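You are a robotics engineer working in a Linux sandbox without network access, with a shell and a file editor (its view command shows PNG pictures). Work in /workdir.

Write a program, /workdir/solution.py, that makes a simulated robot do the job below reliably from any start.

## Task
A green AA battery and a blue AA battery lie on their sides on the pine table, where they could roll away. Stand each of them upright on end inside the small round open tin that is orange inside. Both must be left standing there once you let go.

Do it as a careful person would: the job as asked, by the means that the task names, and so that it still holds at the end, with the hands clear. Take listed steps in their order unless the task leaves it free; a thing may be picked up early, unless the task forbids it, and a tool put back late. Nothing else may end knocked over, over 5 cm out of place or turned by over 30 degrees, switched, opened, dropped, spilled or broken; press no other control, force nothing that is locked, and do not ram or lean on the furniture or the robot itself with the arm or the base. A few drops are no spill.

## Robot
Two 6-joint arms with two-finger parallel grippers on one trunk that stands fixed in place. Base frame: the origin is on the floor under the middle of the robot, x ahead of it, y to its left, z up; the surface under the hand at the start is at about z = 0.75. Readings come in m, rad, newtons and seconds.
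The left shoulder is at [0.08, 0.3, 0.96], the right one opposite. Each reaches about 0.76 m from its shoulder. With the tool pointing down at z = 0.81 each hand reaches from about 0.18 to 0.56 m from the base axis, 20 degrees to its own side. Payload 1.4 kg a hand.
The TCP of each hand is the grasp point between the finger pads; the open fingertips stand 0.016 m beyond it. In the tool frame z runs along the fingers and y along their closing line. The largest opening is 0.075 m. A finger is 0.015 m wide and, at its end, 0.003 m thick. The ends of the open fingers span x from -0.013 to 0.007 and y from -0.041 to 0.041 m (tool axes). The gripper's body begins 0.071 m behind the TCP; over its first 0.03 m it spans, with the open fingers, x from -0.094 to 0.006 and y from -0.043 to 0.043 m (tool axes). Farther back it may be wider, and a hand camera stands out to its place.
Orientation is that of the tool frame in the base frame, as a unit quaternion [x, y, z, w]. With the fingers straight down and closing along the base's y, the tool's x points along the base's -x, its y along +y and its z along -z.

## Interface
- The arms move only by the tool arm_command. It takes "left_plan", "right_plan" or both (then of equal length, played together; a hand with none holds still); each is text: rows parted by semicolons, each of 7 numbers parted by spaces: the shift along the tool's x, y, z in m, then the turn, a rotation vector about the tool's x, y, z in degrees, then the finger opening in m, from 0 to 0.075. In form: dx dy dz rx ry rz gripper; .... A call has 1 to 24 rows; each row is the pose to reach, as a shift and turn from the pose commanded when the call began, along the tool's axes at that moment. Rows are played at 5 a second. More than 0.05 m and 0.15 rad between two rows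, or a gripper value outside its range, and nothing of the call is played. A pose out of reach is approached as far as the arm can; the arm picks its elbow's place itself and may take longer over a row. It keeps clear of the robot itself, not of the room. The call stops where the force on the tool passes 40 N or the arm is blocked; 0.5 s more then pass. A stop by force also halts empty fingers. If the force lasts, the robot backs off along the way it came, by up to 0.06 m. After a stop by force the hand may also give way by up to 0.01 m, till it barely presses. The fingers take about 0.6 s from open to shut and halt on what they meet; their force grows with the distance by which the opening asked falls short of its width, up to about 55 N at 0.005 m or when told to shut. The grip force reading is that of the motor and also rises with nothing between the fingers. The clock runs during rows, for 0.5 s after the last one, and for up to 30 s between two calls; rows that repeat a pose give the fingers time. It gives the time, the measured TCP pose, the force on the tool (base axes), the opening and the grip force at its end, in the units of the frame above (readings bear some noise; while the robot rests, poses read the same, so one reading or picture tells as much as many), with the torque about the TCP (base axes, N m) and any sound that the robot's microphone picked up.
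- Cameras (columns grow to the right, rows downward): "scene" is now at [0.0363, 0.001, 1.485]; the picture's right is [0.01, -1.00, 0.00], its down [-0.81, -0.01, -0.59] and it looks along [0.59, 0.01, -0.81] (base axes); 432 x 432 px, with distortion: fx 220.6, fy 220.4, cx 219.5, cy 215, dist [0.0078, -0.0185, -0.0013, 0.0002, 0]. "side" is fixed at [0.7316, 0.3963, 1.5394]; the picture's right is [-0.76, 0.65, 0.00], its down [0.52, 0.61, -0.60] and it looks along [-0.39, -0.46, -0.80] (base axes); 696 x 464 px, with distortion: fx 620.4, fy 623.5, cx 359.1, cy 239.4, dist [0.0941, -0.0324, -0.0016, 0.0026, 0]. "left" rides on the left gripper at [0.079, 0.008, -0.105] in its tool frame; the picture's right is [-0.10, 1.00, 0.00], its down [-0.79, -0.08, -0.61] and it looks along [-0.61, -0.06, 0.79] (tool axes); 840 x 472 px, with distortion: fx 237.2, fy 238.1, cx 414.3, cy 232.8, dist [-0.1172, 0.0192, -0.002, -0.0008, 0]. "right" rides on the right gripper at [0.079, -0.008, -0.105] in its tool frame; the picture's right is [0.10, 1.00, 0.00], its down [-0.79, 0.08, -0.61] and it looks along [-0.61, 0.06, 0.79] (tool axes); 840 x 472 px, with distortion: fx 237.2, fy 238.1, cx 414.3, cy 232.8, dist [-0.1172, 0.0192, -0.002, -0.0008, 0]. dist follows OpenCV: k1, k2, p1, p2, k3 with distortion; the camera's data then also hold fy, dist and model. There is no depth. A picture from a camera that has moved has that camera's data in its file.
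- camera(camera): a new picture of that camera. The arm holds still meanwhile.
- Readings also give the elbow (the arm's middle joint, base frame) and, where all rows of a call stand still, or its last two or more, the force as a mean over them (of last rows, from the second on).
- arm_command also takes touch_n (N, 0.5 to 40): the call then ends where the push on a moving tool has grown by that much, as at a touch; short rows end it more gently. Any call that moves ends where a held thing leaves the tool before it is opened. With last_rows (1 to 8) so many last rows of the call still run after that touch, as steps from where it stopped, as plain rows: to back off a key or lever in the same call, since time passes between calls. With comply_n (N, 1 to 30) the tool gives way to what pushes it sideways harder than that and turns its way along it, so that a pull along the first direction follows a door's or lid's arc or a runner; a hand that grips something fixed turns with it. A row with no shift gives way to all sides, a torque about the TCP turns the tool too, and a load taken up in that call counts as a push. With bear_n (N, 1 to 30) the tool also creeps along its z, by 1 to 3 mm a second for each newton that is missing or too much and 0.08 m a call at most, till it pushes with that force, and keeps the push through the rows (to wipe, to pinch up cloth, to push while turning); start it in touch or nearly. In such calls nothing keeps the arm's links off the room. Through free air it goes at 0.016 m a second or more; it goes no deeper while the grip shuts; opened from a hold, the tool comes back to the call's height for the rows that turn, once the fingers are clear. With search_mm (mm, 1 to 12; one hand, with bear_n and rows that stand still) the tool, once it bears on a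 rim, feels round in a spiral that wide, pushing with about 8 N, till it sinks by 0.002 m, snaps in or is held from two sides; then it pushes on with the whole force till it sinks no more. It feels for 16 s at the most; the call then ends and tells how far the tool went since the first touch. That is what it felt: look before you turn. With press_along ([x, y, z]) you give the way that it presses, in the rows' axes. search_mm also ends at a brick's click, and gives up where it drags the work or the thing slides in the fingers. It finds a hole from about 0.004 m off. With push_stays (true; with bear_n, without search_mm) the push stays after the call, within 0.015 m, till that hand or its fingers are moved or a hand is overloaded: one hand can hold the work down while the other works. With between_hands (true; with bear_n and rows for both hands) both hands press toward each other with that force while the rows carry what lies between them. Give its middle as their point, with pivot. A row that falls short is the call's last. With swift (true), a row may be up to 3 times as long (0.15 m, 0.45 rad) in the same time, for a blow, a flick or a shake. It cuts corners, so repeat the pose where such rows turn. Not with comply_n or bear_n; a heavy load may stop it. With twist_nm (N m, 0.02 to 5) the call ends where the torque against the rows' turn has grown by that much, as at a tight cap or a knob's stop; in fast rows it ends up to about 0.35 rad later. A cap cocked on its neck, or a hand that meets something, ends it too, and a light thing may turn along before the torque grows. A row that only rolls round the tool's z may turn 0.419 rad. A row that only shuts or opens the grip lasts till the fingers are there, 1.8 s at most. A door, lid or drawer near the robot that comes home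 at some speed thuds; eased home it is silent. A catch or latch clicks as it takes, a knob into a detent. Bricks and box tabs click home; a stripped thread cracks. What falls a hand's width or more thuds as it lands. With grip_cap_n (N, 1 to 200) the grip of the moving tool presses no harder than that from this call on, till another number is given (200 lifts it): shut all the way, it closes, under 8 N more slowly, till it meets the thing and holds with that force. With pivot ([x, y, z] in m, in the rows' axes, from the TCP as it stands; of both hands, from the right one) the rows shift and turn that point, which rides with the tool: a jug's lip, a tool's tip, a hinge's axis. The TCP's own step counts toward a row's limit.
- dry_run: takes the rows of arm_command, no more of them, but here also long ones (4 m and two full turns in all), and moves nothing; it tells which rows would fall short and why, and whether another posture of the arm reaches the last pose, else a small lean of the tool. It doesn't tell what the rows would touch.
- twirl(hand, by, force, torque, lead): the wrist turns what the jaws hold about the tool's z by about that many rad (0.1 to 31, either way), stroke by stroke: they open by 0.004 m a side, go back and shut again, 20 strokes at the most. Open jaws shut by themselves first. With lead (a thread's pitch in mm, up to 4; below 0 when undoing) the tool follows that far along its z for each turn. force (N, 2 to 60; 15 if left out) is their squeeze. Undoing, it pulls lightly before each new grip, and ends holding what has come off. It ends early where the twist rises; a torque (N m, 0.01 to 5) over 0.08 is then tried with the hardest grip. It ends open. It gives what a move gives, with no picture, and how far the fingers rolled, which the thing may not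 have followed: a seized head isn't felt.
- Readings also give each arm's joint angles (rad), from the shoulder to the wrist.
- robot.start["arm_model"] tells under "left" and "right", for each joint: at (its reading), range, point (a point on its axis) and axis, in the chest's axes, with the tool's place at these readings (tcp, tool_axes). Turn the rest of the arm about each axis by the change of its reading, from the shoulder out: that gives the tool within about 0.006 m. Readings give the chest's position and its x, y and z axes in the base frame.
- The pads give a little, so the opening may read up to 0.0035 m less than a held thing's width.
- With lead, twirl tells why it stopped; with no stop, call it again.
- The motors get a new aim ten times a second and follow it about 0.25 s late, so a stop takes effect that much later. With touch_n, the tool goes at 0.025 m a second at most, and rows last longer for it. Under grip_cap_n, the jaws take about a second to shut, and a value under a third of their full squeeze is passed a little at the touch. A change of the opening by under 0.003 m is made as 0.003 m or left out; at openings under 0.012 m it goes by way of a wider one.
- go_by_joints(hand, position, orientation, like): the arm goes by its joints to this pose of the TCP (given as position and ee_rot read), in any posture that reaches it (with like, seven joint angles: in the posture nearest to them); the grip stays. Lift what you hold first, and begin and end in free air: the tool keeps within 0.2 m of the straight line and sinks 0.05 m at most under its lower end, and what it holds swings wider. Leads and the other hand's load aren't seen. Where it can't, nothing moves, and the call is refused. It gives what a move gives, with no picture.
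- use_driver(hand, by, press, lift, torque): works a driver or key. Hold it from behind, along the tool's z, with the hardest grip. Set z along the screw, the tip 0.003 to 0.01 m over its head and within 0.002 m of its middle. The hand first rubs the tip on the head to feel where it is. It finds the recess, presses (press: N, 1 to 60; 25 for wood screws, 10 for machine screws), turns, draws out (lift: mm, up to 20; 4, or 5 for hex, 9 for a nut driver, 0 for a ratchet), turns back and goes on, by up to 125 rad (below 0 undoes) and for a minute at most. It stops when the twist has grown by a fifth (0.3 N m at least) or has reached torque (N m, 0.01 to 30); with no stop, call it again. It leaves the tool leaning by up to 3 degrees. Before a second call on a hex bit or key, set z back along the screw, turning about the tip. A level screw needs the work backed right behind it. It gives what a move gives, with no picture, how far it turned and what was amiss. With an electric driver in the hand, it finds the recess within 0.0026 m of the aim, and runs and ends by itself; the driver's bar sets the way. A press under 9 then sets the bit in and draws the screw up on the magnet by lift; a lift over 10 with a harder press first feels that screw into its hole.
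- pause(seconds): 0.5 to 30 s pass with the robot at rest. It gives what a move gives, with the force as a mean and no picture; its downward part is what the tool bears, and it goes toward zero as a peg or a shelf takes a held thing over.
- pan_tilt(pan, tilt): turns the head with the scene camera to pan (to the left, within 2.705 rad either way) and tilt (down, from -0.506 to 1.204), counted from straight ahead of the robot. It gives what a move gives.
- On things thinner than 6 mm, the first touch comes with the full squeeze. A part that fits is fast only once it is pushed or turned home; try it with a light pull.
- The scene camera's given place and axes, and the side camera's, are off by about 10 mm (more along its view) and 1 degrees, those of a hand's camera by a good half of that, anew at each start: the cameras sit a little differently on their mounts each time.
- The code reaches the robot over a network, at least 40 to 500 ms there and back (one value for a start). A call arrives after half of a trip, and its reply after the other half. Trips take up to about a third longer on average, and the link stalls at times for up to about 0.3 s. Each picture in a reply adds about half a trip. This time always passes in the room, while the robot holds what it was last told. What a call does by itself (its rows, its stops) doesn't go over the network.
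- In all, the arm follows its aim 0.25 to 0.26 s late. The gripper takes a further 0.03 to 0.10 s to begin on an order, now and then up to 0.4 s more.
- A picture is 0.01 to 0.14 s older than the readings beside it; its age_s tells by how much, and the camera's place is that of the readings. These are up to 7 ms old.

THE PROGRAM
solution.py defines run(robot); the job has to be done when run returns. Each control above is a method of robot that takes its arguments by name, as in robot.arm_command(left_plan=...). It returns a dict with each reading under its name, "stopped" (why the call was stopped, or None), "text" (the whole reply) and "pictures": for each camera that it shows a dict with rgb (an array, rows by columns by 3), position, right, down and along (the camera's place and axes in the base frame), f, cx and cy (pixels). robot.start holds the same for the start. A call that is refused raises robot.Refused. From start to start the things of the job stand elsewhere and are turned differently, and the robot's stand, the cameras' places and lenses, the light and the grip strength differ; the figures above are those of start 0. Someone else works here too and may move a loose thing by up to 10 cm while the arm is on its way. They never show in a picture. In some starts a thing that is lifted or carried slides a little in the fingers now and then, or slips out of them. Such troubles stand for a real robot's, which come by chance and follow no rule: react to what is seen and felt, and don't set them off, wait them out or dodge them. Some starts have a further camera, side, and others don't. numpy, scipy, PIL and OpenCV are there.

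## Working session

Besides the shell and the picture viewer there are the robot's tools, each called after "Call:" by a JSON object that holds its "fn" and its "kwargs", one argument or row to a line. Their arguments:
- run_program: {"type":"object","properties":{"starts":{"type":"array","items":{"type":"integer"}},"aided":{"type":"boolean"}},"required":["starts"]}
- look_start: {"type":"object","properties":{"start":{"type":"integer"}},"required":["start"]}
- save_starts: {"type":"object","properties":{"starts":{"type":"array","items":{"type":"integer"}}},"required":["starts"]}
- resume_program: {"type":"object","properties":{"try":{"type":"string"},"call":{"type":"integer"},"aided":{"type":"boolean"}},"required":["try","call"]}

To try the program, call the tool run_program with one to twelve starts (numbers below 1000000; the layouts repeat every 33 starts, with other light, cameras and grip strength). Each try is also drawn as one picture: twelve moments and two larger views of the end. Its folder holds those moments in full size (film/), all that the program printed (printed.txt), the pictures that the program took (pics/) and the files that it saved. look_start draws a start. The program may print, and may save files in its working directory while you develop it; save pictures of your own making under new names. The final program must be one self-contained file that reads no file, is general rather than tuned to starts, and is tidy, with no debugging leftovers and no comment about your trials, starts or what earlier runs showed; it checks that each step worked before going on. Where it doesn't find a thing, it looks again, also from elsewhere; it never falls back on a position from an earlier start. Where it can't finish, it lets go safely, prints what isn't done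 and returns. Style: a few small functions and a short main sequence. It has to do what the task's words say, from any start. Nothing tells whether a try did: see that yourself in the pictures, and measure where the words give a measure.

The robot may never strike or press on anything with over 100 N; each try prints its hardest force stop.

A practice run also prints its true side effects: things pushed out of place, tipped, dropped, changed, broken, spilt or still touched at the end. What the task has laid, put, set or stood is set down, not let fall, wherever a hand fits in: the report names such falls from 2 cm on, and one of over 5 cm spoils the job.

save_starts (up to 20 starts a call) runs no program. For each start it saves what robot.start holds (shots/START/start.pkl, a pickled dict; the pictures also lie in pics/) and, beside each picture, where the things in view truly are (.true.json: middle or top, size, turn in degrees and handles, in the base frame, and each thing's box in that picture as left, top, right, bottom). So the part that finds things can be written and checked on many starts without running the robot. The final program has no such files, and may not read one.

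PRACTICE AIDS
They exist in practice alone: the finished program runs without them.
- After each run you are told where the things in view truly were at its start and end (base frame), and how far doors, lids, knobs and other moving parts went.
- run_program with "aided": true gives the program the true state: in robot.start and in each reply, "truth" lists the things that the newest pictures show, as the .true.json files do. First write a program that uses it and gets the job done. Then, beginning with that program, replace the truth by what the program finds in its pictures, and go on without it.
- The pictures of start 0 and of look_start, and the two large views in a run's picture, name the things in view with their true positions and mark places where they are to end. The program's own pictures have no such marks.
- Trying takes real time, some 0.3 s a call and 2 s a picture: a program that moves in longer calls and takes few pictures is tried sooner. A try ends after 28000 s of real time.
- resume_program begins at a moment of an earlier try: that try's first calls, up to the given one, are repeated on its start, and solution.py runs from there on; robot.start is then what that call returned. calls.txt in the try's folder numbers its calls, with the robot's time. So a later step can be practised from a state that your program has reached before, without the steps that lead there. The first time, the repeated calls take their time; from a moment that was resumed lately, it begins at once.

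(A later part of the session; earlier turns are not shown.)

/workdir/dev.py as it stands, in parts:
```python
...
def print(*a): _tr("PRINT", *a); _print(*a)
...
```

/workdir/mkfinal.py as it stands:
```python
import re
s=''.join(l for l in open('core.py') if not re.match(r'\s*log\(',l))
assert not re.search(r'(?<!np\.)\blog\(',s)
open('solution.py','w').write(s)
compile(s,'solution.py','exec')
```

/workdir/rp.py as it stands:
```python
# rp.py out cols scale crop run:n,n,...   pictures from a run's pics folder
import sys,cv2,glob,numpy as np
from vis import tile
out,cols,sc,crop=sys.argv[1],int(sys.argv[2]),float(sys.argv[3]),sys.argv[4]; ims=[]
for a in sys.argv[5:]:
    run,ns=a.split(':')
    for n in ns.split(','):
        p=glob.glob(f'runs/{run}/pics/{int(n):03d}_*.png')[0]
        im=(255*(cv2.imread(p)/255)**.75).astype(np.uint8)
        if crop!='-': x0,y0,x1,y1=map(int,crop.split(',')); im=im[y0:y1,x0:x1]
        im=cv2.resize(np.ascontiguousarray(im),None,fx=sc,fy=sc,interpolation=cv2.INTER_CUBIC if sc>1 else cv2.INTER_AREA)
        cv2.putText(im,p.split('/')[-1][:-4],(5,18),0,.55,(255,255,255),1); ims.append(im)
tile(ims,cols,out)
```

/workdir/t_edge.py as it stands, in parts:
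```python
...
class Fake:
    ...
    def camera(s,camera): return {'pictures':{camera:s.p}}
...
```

```bash
cd /workdir && grep -n -B4 -A1 'swing' runs/045_start131/trace.txt | cut -c1-170 | sed -n 1,16p; grep -n -E '^(mount|plan|over|PRINT)' runs/045_start131/trace.txt | cut -c1-150 | head -30; cp core.py core_045.py; python3 mkfinal.py; md5sum solution.py
```

```text
129-  #103 l t104.7 [ 0.4959 -0.1901  0.9656] lag [ -1.4  -0.2 -13.4] [ 0.8  1.3 -0.1] F[4.7, -5.1, -2.4] w0.013 
130-  #104 l t105.6 [ 0.4967 -0.1916  0.9503] lag [-0.7 -1.7 11.3] [-0.9 -0.4 -0.2] F[-1.4, 1.9, 1.5] w0.013 
131-  #105 l t106.8 [ 0.4966 -0.1915  0.9501] lag [-0.8 -1.6 11.1] [-0.8 -0.4 -0.1] F[-0.5, 0.0, 3.0] w0.013 
132-  #106 pic left [[0.499, -0.201, 0.946] y162.0 t95] [[0.465, -0.391, 0.757] y77.0 t0]
133:swing 11.4143
134-tin [-0.0068  0.0022 -0.0181  0.0461  0.0361  0.0031 -0.0046] 0.4821 0.38
135-over [-1.0411 -0.8755 -0.0028] 0.0884 [ 0.0352 -0.0476 -0.0035] 0.60402083 [0.0393 0.0033 0.0225]
136-  #107 l t109.2 [ 0.5196 -0.2204  0.8879] lag [-1.   3.4  0.3] [0.5 0.6 0. ] F[-3.6, 4.0, 0.3] w0.013 
137-  #108 l t110.3 [ 0.5193 -0.2212  0.8888] lag [-1.3  2.6  1.2] [0.5 0.5 0. ] F[-3.0, 4.4, -0.3] w0.013 
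138-  #109 pic left [[0.524, -0.228, 0.884] y166.0 t94] [[0.465, -0.391, 0.757] y77.0 t0]
139:swing 5.6373
140-tin [-0.0045  0.0077  0.006  -0.0079  0.0481  0.0033 -0.0034] 0.6429 0.47
--
266-  #206 l t207.4 [ 0.4956 -0.1896  1.0003] lag [-2.3 -0.3  1.3] [ 0.1  0.5 -0.2] F[-1.3, 0.9, 1.5] w0.013 
267-  #207 l t208.3 [ 0.4947 -0.1905  0.9425] lag [-3.2 -1.2  3.5] [-0.2  0.3 -0.1] F[-4.0, 3.0, 1.2] w0.013 
268-  #208 l t209.5 [ 0.4947 -0.1904  0.9425] lag [-3.2 -1.1  3.5] [-0.2  0.3 -0.1] F[-1.1, 0.3, 1.2] w0.013 
1:mount [ 0.0051 -0.0016  0.0091] 0.5469
2:mount [-0.0009 -0.0004 -0.0026] 0.875
14:plan right (-15, 0, 0, 0) Battery(centre=array([0.42  , 0.    , 0.7571]), axis=array([0.7046, 0.7096, 0.    ]), trust=0.0, score=0.0)
71:plan left (20, 0, 0, 0.008) None
83:mount [ 0.013   0.0041 -0.0047] 0.4688
88:mount [0.009  0.0139 0.0069] 0.1406
93:mount [0.0083 0.014  0.0054] 0.1875
108:mount [0.0112 0.0051 0.0042] 0.3906
121:mount [0.008  0.007  0.0156] 0.3438
135:over [-1.0411 -0.8755 -0.0028] 0.0884 [ 0.0352 -0.0476 -0.0035] 0.60402083 [0.0393 0.0033 0.0225]
157:PRINT Setback: the green battery is not seen clearly in the fingers
165:plan left (15, 0, 0, 0) Battery(centre=array([0.39  , 0.06  , 0.7571]), axis=array([0.6563, 0.7545, 0.    ]), trust=0.0, score=0.0)
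173:mount [-0.0023 -0.0014  0.0229] 0.3906
178:mount [ 0.0006 -0.0026  0.0112] 0.3281
183:mount [ 0.0005 -0.003   0.0113] 0.2969
200:mount [-0.008  -0.0149  0.0035] 0.2812
214:mount [-0.0051 -0.0114  0.0042] 0.25
231:plan left (20, 0, 0, 0.008) None
237:mount [ 0.0153  0.0048 -0.0091] 0.5781
242:mount [ 0.0149  0.0048 -0.0087] 0.5938
247:mount [-0.0132 -0.0005  0.0032] 0.3125
258:mount [0.0084 0.0059 0.0104] 0.2812
272:over [-1.7104  0.6456  0.0629] 0.0731 [ 0.0404 -0.0421 -0.0012] 0.81252825 [ 0.0333 -0.0006  0.0241]
278:over [-0.178   1.0335 -0.0017] 0.0371 [ 0.0094 -0.0121 -0.0004] 0.828874 [ 0.0333 -0.0008  0.0241]
289:over [-1.3669 -0.0836  0.0734] 0.0182 [ 0.0108 -0.0123 -0.0003] 1.1210539 [ 0.0332 -0.0009  0.0246]
296:over [ 0.8173 -0.7956 -0.0424] 0.0338 [ 0.0015 -0.0053 -0.0001] 0.8359145 [ 0.0332 -0.0008  0.0244]
302:over [ 0.8212 -0.4762 -0.0399] 0.0318 [-0.0018 -0.0037  0.0001] 0.8212993 [ 0.0332 -0.0007  0.0243]
328:plan right (15, 0, 180, 0) Battery(centre=array([ 0.42  , -0.48  ,  0.7571]), axis=array([0.8345, 0.5511, 0.    ]), trust=0.0, score=0.0)
370:plan right (25, 0, 0, 0.008) None
413:over [ 2.5136 -4.123   0.0515] 0.0496 [0.0463 0.0156 0.0035] 1.1052163 [ 0.0335 -0.0008  0.0295]
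38b51e8f50a88c74d1d837077f88ab17  solution.py
```

Call:
{"fn": "run_program", "kwargs": {
  "starts": [221,222,223,224,225,226,227,228,229,230,231,232],
  "aided": false
}}

```text
start 221: the program ran to its end; ended at 150 s after 152 calls; force stops 0; side effects: none; picture: runs/046_start221/film.png
truly, at the start (base frame, m): rechargeable aa battery middle [0.45, -0.09, 0.757], turned -17.0 degrees; round pick tin middle [0.52, -0.212, 0.84], turned 0.0 degrees; rechargeable aa battery middle [0.488, -0.39, 0.757], turned -68.0 degrees; lid middle [0.54, -0.212, 0.82], turned 0.0 degrees; tin of toffees middle [0.54, -0.212, 0.788], turned 0.0 degrees; pick tin lid middle [0.7, -0.392, 0.753], turned 0.0 degrees; eraser middle [0.65, 0.008, 0.756], turned 0.0 degrees
truly, at the end (base frame, m): rechargeable aa battery middle [0.539, -0.222, 0.858], turned 110.0 degrees; round pick tin middle [0.52, -0.212, 0.84], turned 0.0 degrees; rechargeable aa battery middle [0.51, -0.205, 0.858], turned 167.0 degrees
The green battery stands in the tin.
The blue battery stands in the tin.

start 222: the program ran to its end; ended at 161 s after 162 calls; force stops 0; side effects: none; picture: runs/046_start222/film.png
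truly, at the start (base frame, m): rechargeable aa battery middle [0.32, 0.187, 0.757], turned -16.0 degrees; round pick tin middle [0.458, 0.006, 0.84], turned 45.0 degrees; rechargeable aa battery middle [0.582, -0.177, 0.757], turned -112.0 degrees; eraser middle [0.395, 0.253, 0.756], turned 45.0 degrees; lid middle [0.472, 0.02, 0.82], turned 45.0 degrees; tin of toffees middle [0.472, 0.02, 0.788], turned 45.0 degrees
truly, at the end (base frame, m): rechargeable aa battery middle [0.48, 0.001, 0.858], turned 141.0 degrees; round pick tin middle [0.458, 0.006, 0.84], turned 45.0 degrees; rechargeable aa battery middle [0.444, 0.007, 0.858], turned -148.0 degrees; eraser middle [0.395, 0.253, 0.756], turned 45.0 degrees
The green battery stands in the tin.
The blue battery stands in the tin.

start 223: the program ran to its end; ended at 192 s after 168 calls; force stops 0; side effects: none; picture: runs/046_start223/film.png
truly, at the start (base frame, m): rechargeable aa battery middle [0.467, 0.103, 0.757], turned -174.0 degrees; round pick tin middle [0.57, -0.155, 0.84], turned 0.0 degrees; rechargeable aa battery middle [0.399, -0.441, 0.757], turned 101.0 degrees; lid middle [0.59, -0.155, 0.82], turned 0.0 degrees; tin of toffees middle [0.59, -0.155, 0.788], turned 0.0 degrees; pick tin lid middle [0.75, -0.335, 0.753], turned 0.0 degrees; eraser middle [0.7, 0.065, 0.756], turned 0.0 degrees
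truly, at the end (base frame, m): rechargeable aa battery middle [0.588, -0.162, 0.858], turned 105.0 degrees; round pick tin middle [0.57, -0.155, 0.84], turned 0.0 degrees; rechargeable aa battery middle [0.559, -0.15, 0.858], turned 23.0 degrees
Setback: the blue battery is not where it was
The green battery stands in the tin.
The blue battery stands in the tin.

start 224: the program ran to its end; ended at 327 s after 233 calls; force stops 0; side effects: none; picture: runs/046_start224/film.png
truly, at the start (base frame, m): rechargeable aa battery middle [0.339, 0.149, 0.757], turned 8.0 degrees; round pick tin middle [0.57, -0.045, 0.84], turned 0.0 degrees; rechargeable aa battery middle [0.621, -0.188, 0.757], turned 25.0 degrees; lid middle [0.59, -0.045, 0.82], turned 0.0 degrees; tin of toffees middle [0.59, -0.045, 0.788], turned 0.0 degrees; eraser middle [0.7, 0.175, 0.756], turned 0.0 degrees; pick tin lid middle [0.75, -0.225, 0.753], turned 0.0 degrees
truly, at the end (base frame, m): rechargeable aa battery middle [0.59, -0.048, 0.858], turned 131.0 degrees; round pick tin middle [0.57, -0.045, 0.84], turned 0.0 degrees; rechargeable aa battery middle [0.551, -0.043, 0.858], turned -173.0 degrees
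Setback: the green battery did not come down on the tin's floor
The green battery stands in the tin.
The blue battery stands in the tin.

start 225: the program ran to its end; ended at 300 s after 302 calls; force stops 0; side effects: none; picture: runs/046_start225/film.png
truly, at the start (base frame, m): rechargeable aa battery middle [0.528, 0.202, 0.757], turned 87.0 degrees; round pick tin middle [0.568, -0.07, 0.84], turned 0.0 degrees; rechargeable aa battery middle [0.47, -0.194, 0.757], turned 86.0 degrees; lid middle [0.588, -0.07, 0.82], turned 0.0 degrees; tin of toffees middle [0.588, -0.07, 0.788], turned 0.0 degrees; eraser middle [0.698, 0.15, 0.756], turned 0.0 degrees; pick tin lid middle [0.748, -0.25, 0.753], turned 0.0 degrees
truly, at the end (base frame, m): rechargeable aa battery middle [0.584, -0.069, 0.858], turned 102.0 degrees; round pick tin middle [0.568, -0.07, 0.84], turned 0.0 degrees; rechargeable aa battery middle [0.553, -0.069, 0.858], turned 170.0 degrees
Setback: the green battery is not where it was
Setback: stopped (left hand): the held thing left the tool; the commanded pose is now the measured one
The green battery stands in the tin.
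The blue battery stands in the tin.

start 226: the program ran to its end; ended at 178 s after 162 calls; force stops 0; side effects: none; picture: runs/046_start226/film.png
truly, at the start (base frame, m): rechargeable aa battery middle [0.293, 0.261, 0.757], turned -58.0 degrees; round pick tin middle [0.52, 0.124, 0.84], turned 0.0 degrees; rechargeable aa battery middle [0.386, -0.19, 0.757], turned -51.0 degrees; lid middle [0.54, 0.124, 0.82], turned 0.0 degrees; tin of toffees middle [0.54, 0.124, 0.788], turned 0.0 degrees; eraser middle [0.65, 0.344, 0.756], turned 0.0 degrees; pick tin lid middle [0.7, -0.056, 0.753], turned 0.0 degrees
truly, at the end (base frame, m): rechargeable aa battery middle [0.538, 0.127, 0.858], turned 125.0 degrees; round pick tin middle [0.52, 0.124, 0.84], turned 0.0 degrees; rechargeable aa battery middle [0.507, 0.124, 0.858], turned -102.0 degrees
Setback: the blue battery is not where it was
The green battery stands in the tin.
The blue battery stands in the tin.

start 227: the program ran to its end; ended at 193 s after 193 calls; force stops 0; side effects: none; picture: runs/046_start227/film.png
truly, at the start (base frame, m): rechargeable aa battery middle [0.284, 0.082, 0.757], turned -168.0 degrees; round pick tin middle [0.52, -0.1, 0.84], turned 0.0 degrees; rechargeable aa battery middle [0.304, -0.264, 0.757], turned 127.0 degrees; lid middle [0.54, -0.1, 0.82], turned 0.0 degrees; tin of toffees middle [0.54, -0.1, 0.788], turned 0.0 degrees; pick tin lid middle [0.7, -0.28, 0.753], turned 0.0 degrees; eraser middle [0.65, 0.12, 0.756], turned 0.0 degrees
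truly, at the end (base frame, m): rechargeable aa battery middle [0.54, -0.106, 0.858], turned 100.0 degrees; round pick tin middle [0.52, -0.1, 0.84], turned 0.0 degrees; rechargeable aa battery middle [0.507, -0.093, 0.858], turned -146.0 degrees
The green battery stands in the tin.
The blue battery stands in the tin.

start 228: the program ran to its end; ended at 215 s after 209 calls; force stops 0; side effects: none; picture: runs/046_start228/film.png
truly, at the start (base frame, m): rechargeable aa battery middle [0.395, 0.284, 0.757], turned 97.0 degrees; round pick tin middle [0.52, -0.017, 0.84], turned 0.0 degrees; rechargeable aa battery middle [0.392, -0.243, 0.757], turned 176.0 degrees; eraser middle [0.65, 0.203, 0.756], turned 0.0 degrees; lid middle [0.54, -0.017, 0.82], turned 0.0 degrees; tin of toffees middle [0.54, -0.017, 0.788], turned 0.0 degrees; pick tin lid middle [0.7, -0.197, 0.753], turned 0.0 degrees
truly, at the end (base frame, m): rechargeable aa battery middle [0.537, -0.023, 0.858], turned 141.0 degrees; round pick tin middle [0.52, -0.017, 0.84], turned 0.0 degrees; rechargeable aa battery middle [0.508, -0.012, 0.858], turned 108.0 degrees
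Setback: the blue battery is not seen clearly in the fingers
The green battery stands in the tin.
The blue battery stands in the tin.

start 229: the program ran to its end; ended at 144 s after 156 calls; force stops 0; side effects: none; picture: runs/046_start229/film.png
truly, at the start (base frame, m): rechargeable aa battery middle [0.471, 0.284, 0.757], turned 21.0 degrees; round pick tin middle [0.528, 0.03, 0.84], turned 0.0 degrees; rechargeable aa battery middle [0.447, -0.306, 0.757], turned -95.0 degrees; eraser middle [0.658, 0.25, 0.756], turned 0.0 degrees; lid middle [0.548, 0.03, 0.82], turned 0.0 degrees; tin of toffees middle [0.548, 0.03, 0.788], turned 0.0 degrees; pick tin lid middle [0.708, -0.15, 0.753], turned 0.0 degrees
truly, at the end (base frame, m): rechargeable aa battery middle [0.543, 0.031, 0.858], turned 108.0 degrees; round pick tin middle [0.528, 0.03, 0.84], turned 0.0 degrees; rechargeable aa battery middle [0.515, 0.033, 0.858], turned -157.0 degrees
The green battery stands in the tin.
The blue battery stands in the tin.

start 230: the program ran to its end; ended at 176 s after 193 calls; force stops 1, the hardest at 40 N; side effects: none; picture: runs/046_start230/film.png
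truly, at the start (base frame, m): rechargeable aa battery middle [0.472, -0.038, 0.757], turned 4.0 degrees; round pick tin middle [0.52, -0.232, 0.84], turned 0.0 degrees; rechargeable aa battery middle [0.465, -0.391, 0.757], turned 77.0 degrees; lid middle [0.54, -0.232, 0.82], turned 0.0 degrees; tin of toffees middle [0.54, -0.232, 0.788], turned 0.0 degrees; pick tin lid middle [0.7, -0.412, 0.753], turned 0.0 degrees; eraser middle [0.65, -0.012, 0.756], turned 0.0 degrees
truly, at the end (base frame, m): rechargeable aa battery middle [0.538, -0.241, 0.858], turned 61.0 degrees; round pick tin middle [0.52, -0.232, 0.84], turned 0.0 degrees; rechargeable aa battery middle [0.511, -0.225, 0.858], turned 94.0 degrees
Setback: stopped in row 2 (right hand): the force on the tool passed its limit at 40 N (the readings are from after the stop); the commanded pose is now the measured one
The green battery stands in the tin.
The blue battery stands in the tin.

start 231: the program ran to its end; ended at 201 s after 209 calls; force stops 0; side effects: none; picture: runs/046_start231/film.png
truly, at the start (base frame, m): rechargeable aa battery middle [0.468, 0.178, 0.757], turned 43.0 degrees; round pick tin middle [0.624, 0.03, 0.84], turned 0.0 degrees; rechargeable aa battery middle [0.578, -0.149, 0.757], turned 85.0 degrees; lid middle [0.644, 0.03, 0.82], turned 0.0 degrees; tin of toffees middle [0.644, 0.03, 0.788], turned 0.0 degrees; eraser middle [0.754, 0.25, 0.756], turned 0.0 degrees
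truly, at the end (base frame, m): rechargeable aa battery middle [0.643, 0.031, 0.858], turned -21.0 degrees; round pick tin middle [0.624, 0.03, 0.84], turned 0.0 degrees; rechargeable aa battery middle [0.613, 0.033, 0.858], turned 156.0 degrees
Setback: the green battery is not where it was
The green battery stands in the tin.
The blue battery stands in the tin.

start 232: the program ran to its end; ended at 119 s after 125 calls; force stops 0; side effects: none; picture: runs/046_start232/film.png
truly, at the start (base frame, m): rechargeable aa battery middle [0.456, 0.312, 0.757], turned -45.0 degrees; round pick tin middle [0.52, 0.073, 0.84], turned 0.0 degrees; rechargeable aa battery middle [0.515, -0.135, 0.757], turned -97.0 degrees; lid middle [0.54, 0.073, 0.82], turned 0.0 degrees; eraser middle [0.65, 0.293, 0.756], turned 0.0 degrees; tin of toffees middle [0.54, 0.073, 0.788], turned 0.0 degrees; pick tin lid middle [0.7, -0.107, 0.753], turned 0.0 degrees
truly, at the end (base frame, m): rechargeable aa battery middle [0.537, 0.075, 0.858], turned 180.0 degrees; round pick tin middle [0.52, 0.073, 0.84], turned 0.0 degrees; rechargeable aa battery middle [0.507, 0.072, 0.858], turned -139.0 degrees
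Setback: the green battery is not where it was
The green battery stands in the tin.
The blue battery stands in the tin.
```

```bash
cd /workdir && cat runs/046_start230/printed.txt; grep -n -i -E 'stop|force' runs/046_start230/calls.txt | head; ls runs/046_start230/pics/*.png | xargs -n1 basename | tr '\n' ' '; echo; grep pan_tilt runs/046_start230/calls.txt | tr '\n' ';'; echo; ls runs/046_start224/pics/*.png | xargs -n1 basename | tr '\n' ' '; echo;  grep pan_tilt runs/046_start224/calls.txt | tr '\n' ';'; echo; sed -n 9,70p runs/046_start230/calls.txt | awk '{printf "%s:%s ",$1,substr($4,1,3)}'
```

```text
Setback: stopped in row 2 (right hand): the force on the tool passed its limit at 40 N (the readings are from after the stop); the commanded pose is now the measured one
The green battery stands in the tin.
The blue battery stands in the tin.
000_left.png 000_right.png 000_scene.png 000_side.png 011_scene.png 019_right.png 022_right.png 026_right.png 038_right.png 060_scene.png 067_left.png 070_left.png 073_left.png 085_left.png 094_left.png 098_left.png 101_left.png 114_left.png 121_scene.png 126_right.png 130_right.png 133_right.png 144_right.png 168_right.png 172_right.png 175_right.png 187_right.png 196_right.png 199_right.png 202_right.png 216_right.png 
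9 11.0 s pan_tilt;51 48.9 s pan_tilt;104 98.5 s pan_tilt;
000_left.png 000_right.png 000_scene.png 000_side.png 012_scene.png 018_left.png 022_left.png 025_left.png 036_left.png 046_left.png 050_left.png 053_left.png 089_scene.png 095_left.png 098_left.png 102_left.png 113_left.png 123_left.png 126_left.png 130_left.png 143_left.png 149_scene.png 157_left.png 162_scene.png 167_right.png 171_right.png 174_right.png 184_right.png 194_right.png 216_right.png 219_right.png 223_right.png 232_right.png 241_right.png 244_right.png 248_right.png 251_right.png 264_right.png 
9 14.9 s pan_tilt;72 102.6 s pan_tilt;123 174.0 s pan_tilt;135 192.3 s pan_tilt;
9:pan 10:cam 11:arm 12:go_ 13:go_ 14:go_ 15:go_ 16:pau 17:cam 18:arm 19:pau 20:cam 21:arm 22:pau 23:cam 24:arm 25:arm 26:arm 27:arm 28:arm 29:arm 30:arm 31:arm 32:arm 33:pau 34:cam 35:arm 36:arm 37:go_ 38:arm 39:arm 40:arm 41:arm 42:arm 43:arm 44:arm 45:arm 46:arm 47:arm 48:go_ 49:go_ 50:go_ 51:pan 52:cam 53:arm 54:go_ 55:go_ 56:go_ 57:pau 58:cam 59:arm 60:pau 61:cam 62:arm 63:pau 64:cam 65:arm 66:arm 67:arm 68:arm 69:arm 70:arm 
```

```bash
cd /workdir && cp solution.py final_046.py && sed -n 36,48p runs/046_start230/calls.txt | tr '\n' ';'; sed -n 38,72p runs/046_start224/calls.txt | tr '\n' ';'; python3 rp.py v/a.png 4 1.0 260,10,570,290 046_start230:38,67 046_start224:46,50,53,123,126,130; cat > solution.py <<'E'
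def run(robot):
    s=robot.start
    print({k:v for k,v in s.items() if k.startswith('right') and 'joint' not in k}, s['stopped'])
    r=robot.camera(camera="right")
    print([ (t['centre'],t.get('yaw'),t.get('tilt'),t['foot_top_z']) for t in r['truth'] if 'batt' in t['name']])
E
```

```text
36 34.0 s arm_command;37 35.2 s go_by_joints;38 36.0 s arm_command;39 36.9 s arm_command;40 37.7 s arm_command;41 38.5 s arm_command;42 39.2 s arm_command;43 40.0 s arm_command;44 40.8 s arm_command;45 41.5 s arm_command;46 42.3 s arm_command;47 43.9 s arm_command;48 45.0 s go_by_joints;38 52.3 s camera;39 54.6 s arm_command;40 56.0 s pause;41 56.5 s camera;42 58.6 s arm_command;43 60.1 s pause;44 60.6 s camera;45 63.3 s arm_command;46 64.4 s arm_command;47 65.6 s arm_command;48 66.9 s arm_command;49 69.1 s arm_command;50 70.4 s go_by_joints;51 71.9 s go_by_joints;52 73.4 s go_by_joints;53 75.0 s go_by_joints;54 76.2 s go_by_joints;55 77.4 s arm_command;56 78.6 s arm_command;57 79.9 s arm_command;58 81.1 s arm_command;59 82.3 s arm_command;60 83.5 s arm_command;61 84.9 s arm_command;62 86.1 s arm_command;63 87.3 s arm_command;64 88.5 s arm_command;65 90.3 s arm_command;66 91.8 s arm_command;67 94.0 s arm_command;68 96.0 s arm_command;69 97.6 s go_by_joints;70 99.3 s go_by_joints;71 101.0 s go_by_joints;72 102.6 s pan_tilt;
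```

View /workdir/v/a.png

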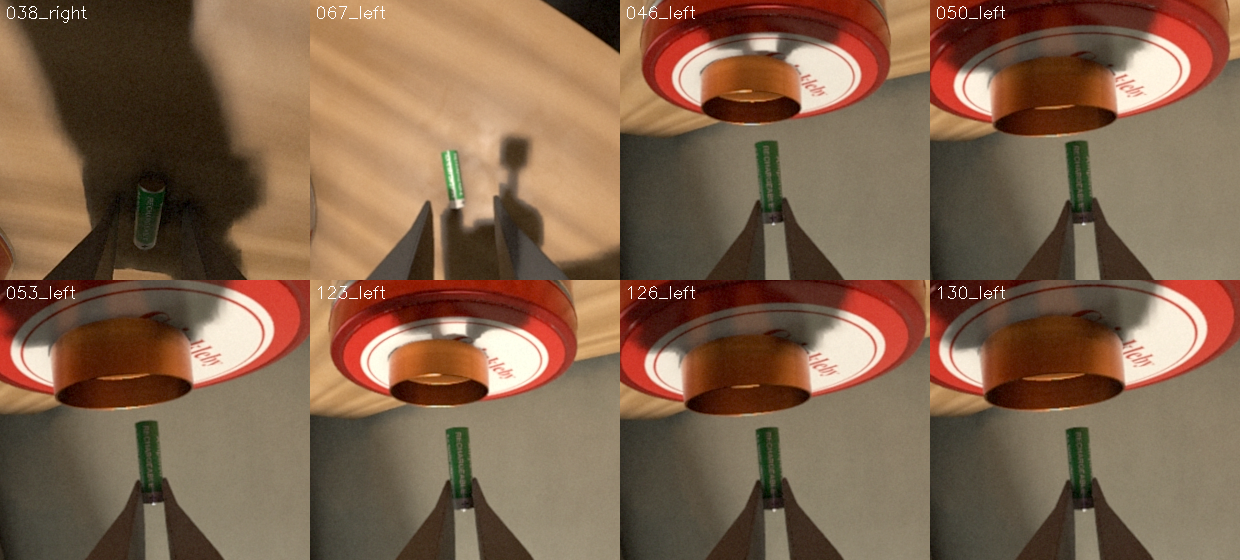

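Call:
{"fn": "resume_program", "kwargs": {
  "try": "046_start230",
  "call": 44,
  "aided": true
}}

```text
start 230: the program ran to its end; ended at 41 s after 1 calls; force stops 0; side effects: cell is still touched; picture: runs/047_start230/film.png
truly, at the start (base frame, m): rechargeable aa battery middle [0.472, -0.038, 0.757], turned 4.0 degrees; round pick tin middle [0.52, -0.232, 0.84], turned 0.0 degrees; rechargeable aa battery middle [0.465, -0.391, 0.757], turned 77.0 degrees; lid middle [0.54, -0.232, 0.82], turned 0.0 degrees; tin of toffees middle [0.54, -0.232, 0.788], turned 0.0 degrees; pick tin lid middle [0.7, -0.412, 0.753], turned 0.0 degrees; eraser middle [0.65, -0.012, 0.756], turned 0.0 degrees
truly, at the end (base frame, m): rechargeable aa battery middle [0.398, -0.044, 0.757], turned 41.0 degrees; round pick tin middle [0.52, -0.232, 0.84], turned 0.0 degrees; rechargeable aa battery middle [0.465, -0.391, 0.757], turned 77.0 degrees; tin of toffees middle [0.54, -0.232, 0.788], turned 0.0 degrees; lid middle [0.54, -0.232, 0.82], turned 0.0 degrees; eraser middle [0.65, -0.012, 0.756], turned 0.0 degrees
{'right_position': [0.3887, -0.0323, 0.7764], 'right_ee_rot': [-0.338, 0.932, 0.044, 0.123], 'right_wrist_force': [-0.9, -0.1, 10.6], 'right_wrist_torque': [-0.07, 0.01, -0.06], 'right_width': 0.013, 'right_grip_force': 60.2, 'right_elbow': [0.21, -0.178, 1.159]} None
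[([0.398, -0.044, 0.757], 41.0, 14, [0.748, 0.766]), ([0.465, -0.391, 0.757], 77.0, 0, [0.75, 0.764])]
```

Call:
{"fn": "resume_program", "kwargs": {
  "try": "046_start230",
  "call": 45,
  "aided": true
}}

```text
start 230: the program ran to its end; ended at 42 s after 1 calls; force stops 0; side effects: cell is still touched; picture: runs/048_start230/film.png
truly, at the start (base frame, m): rechargeable aa battery middle [0.472, -0.038, 0.757], turned 4.0 degrees; round pick tin middle [0.52, -0.232, 0.84], turned 0.0 degrees; rechargeable aa battery middle [0.465, -0.391, 0.757], turned 77.0 degrees; lid middle [0.54, -0.232, 0.82], turned 0.0 degrees; tin of toffees middle [0.54, -0.232, 0.788], turned 0.0 degrees; pick tin lid middle [0.7, -0.412, 0.753], turned 0.0 degrees; eraser middle [0.65, -0.012, 0.756], turned 0.0 degrees
truly, at the end (base frame, m): rechargeable aa battery middle [0.398, -0.043, 0.757], turned 41.0 degrees; round pick tin middle [0.52, -0.232, 0.84], turned 0.0 degrees; rechargeable aa battery middle [0.465, -0.391, 0.757], turned 77.0 degrees; tin of toffees middle [0.54, -0.232, 0.788], turned 0.0 degrees; lid middle [0.54, -0.232, 0.82], turned 0.0 degrees; eraser middle [0.65, -0.012, 0.756], turned 0.0 degrees
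{'right_position': [0.3885, -0.0317, 0.776], 'right_ee_rot': [-0.339, 0.932, 0.043, 0.124], 'right_wrist_force': [-3.1, -2.5, 13.0], 'right_wrist_torque': [-0.1, 0.08, -0.03], 'right_width': 0.013, 'right_grip_force': 60.2, 'right_elbow': [0.21, -0.177, 1.159]} None
[([0.398, -0.043, 0.757], 41.0, 14, [0.748, 0.766]), ([0.465, -0.391, 0.757], 77.0, 0, [0.75, 0.764])]
```

```bash
cd /workdir && cat > solution.py <<'E'
import numpy as np
from scipy.spatial.transform import Rotation
def show(r,h):
    print(r[h+'_position'],r[h+'_wrist_force'],r[h+'_width'],r['stopped'])
def run(robot):
    s=robot.start; h='right' if s['right_width']<.02 else 'left'
    show(s,h)
    ax=Rotation.from_quat(s[h+'_ee_rot']).as_matrix()
    def truth():
        r=robot.camera(camera=h)
        print([ (t['centre'],t.get('yaw'),t.get('tilt'),t['foot_top_z']) for t in r['truth'] if 'batt' in t['name']])
    def mv(dz,o,n=1):
        d=dz*ax[2]; r=robot.arm_command(**{h+'_plan':';'.join([f'{d[0]} {d[1]} {d[2]} 0 0 0 {o}']*n)}); show(r,h)
    truth()
    if h=='right':
        mv(.007,0); truth(); mv(0,.02,3); mv(0,.031); truth()
    else:
        for i in range(4): mv(-.004,0); truth()
E
```

```text
(no output)
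```

Call:
{"fn": "resume_program", "kwargs": {
  "try": "046_start230",
  "call": 45,
  "aided": true
}}

```text
start 230: the program ran to its end; ended at 45 s after 6 calls; force stops 0; side effects: none; picture: runs/049_start230/film.png
truly, at the start (base frame, m): rechargeable aa battery middle [0.472, -0.038, 0.757], turned 4.0 degrees; round pick tin middle [0.52, -0.232, 0.84], turned 0.0 degrees; rechargeable aa battery middle [0.465, -0.391, 0.757], turned 77.0 degrees; lid middle [0.54, -0.232, 0.82], turned 0.0 degrees; tin of toffees middle [0.54, -0.232, 0.788], turned 0.0 degrees; pick tin lid middle [0.7, -0.412, 0.753], turned 0.0 degrees; eraser middle [0.65, -0.012, 0.756], turned 0.0 degrees
truly, at the end (base frame, m): rechargeable aa battery middle [0.399, -0.045, 0.757], turned 41.0 degrees; round pick tin middle [0.52, -0.232, 0.84], turned 0.0 degrees; rechargeable aa battery middle [0.465, -0.391, 0.757], turned 77.0 degrees; tin of toffees middle [0.54, -0.232, 0.788], turned 0.0 degrees; lid middle [0.54, -0.232, 0.82], turned 0.0 degrees; eraser middle [0.65, -0.012, 0.756], turned 0.0 degrees
[0.3885, -0.0317, 0.776] [-3.1, -2.5, 13.0] 0.013 None
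[([0.398, -0.043, 0.757], 41.0, 14, [0.748, 0.766]), ([0.465, -0.391, 0.757], 77.0, 0, [0.75, 0.764])]
[0.3888, -0.0316, 0.7768] [-1.3, -2.5, 9.5] 0.013 None
[([0.398, -0.043, 0.757], 41.0, 14, [0.748, 0.766]), ([0.465, -0.391, 0.757], 77.0, 0, [0.75, 0.764])]
[0.3898, -0.0307, 0.772] [-0.6, -2.0, 6.4] 0.0198 None
[0.3927, -0.0339, 0.7723] [0.8, -1.8, 5.8] 0.0306 None
[([0.399, -0.045, 0.757], 41.0, 0, [0.75, 0.764]), ([0.465, -0.391, 0.757], 77.0, 0, [0.75, 0.764])]
```

Call:
{"fn": "resume_program", "kwargs": {
  "try": "046_start224",
  "call": 45,
  "aided": true
}}

```text
start 224: the program ran to its end; ended at 72 s after 9 calls; force stops 0; side effects: cell is still touched; picture: runs/050_start224/film.png
truly, at the start (base frame, m): rechargeable aa battery middle [0.339, 0.149, 0.757], turned 8.0 degrees; round pick tin middle [0.57, -0.045, 0.84], turned 0.0 degrees; rechargeable aa battery middle [0.621, -0.188, 0.757], turned 25.0 degrees; lid middle [0.59, -0.045, 0.82], turned 0.0 degrees; tin of toffees middle [0.59, -0.045, 0.788], turned 0.0 degrees; eraser middle [0.7, 0.175, 0.756], turned 0.0 degrees; pick tin lid middle [0.75, -0.225, 0.753], turned 0.0 degrees
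truly, at the end (base frame, m): rechargeable aa battery middle [0.593, -0.051, 0.862], turned 148.0 degrees; round pick tin middle [0.57, -0.045, 0.84], turned 0.0 degrees; rechargeable aa battery middle [0.621, -0.188, 0.757], turned 25.0 degrees; lid middle [0.59, -0.045, 0.82], turned 0.0 degrees; tin of toffees middle [0.59, -0.045, 0.788], turned 0.0 degrees; pick tin lid middle [0.75, -0.225, 0.753], turned 0.0 degrees; eraser middle [0.7, 0.175, 0.756], turned 0.0 degrees
[0.5741, -0.0519, 0.9144] [-4.5, 4.0, -1.1] 0.0129 None
[([0.591, -0.049, 0.873], 148.0, 94, [0.847, 0.899]), ([0.621, -0.188, 0.757], 25.0, 0, [0.75, 0.764])]
[0.5744, -0.0511, 0.91] [-7.8, 5.5, 1.3] 0.0129 None
[([0.591, -0.048, 0.869], 148.0, 93, [0.843, 0.894]), ([0.621, -0.188, 0.757], 25.0, 0, [0.75, 0.764])]
[0.574, -0.052, 0.9055] [-3.3, 2.3, 0.8] 0.0129 None
[([0.591, -0.049, 0.864], 148.0, 93, [0.839, 0.89]), ([0.621, -0.188, 0.757], 25.0, 0, [0.75, 0.764])]
[0.5754, -0.0531, 0.9055] [-2.3, 2.0, 1.6] 0.0129 None
[([0.593, -0.05, 0.864], 148.0, 94, [0.839, 0.89]), ([0.621, -0.188, 0.757], 25.0, 0, [0.75, 0.764])]
[0.5762, -0.0536, 0.903] [-0.9, 2.4, 1.8] 0.0129 None
[([0.593, -0.051, 0.862], 148.0, 94, [0.836, 0.887]), ([0.621, -0.188, 0.757], 25.0, 0, [0.75, 0.764])]
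```

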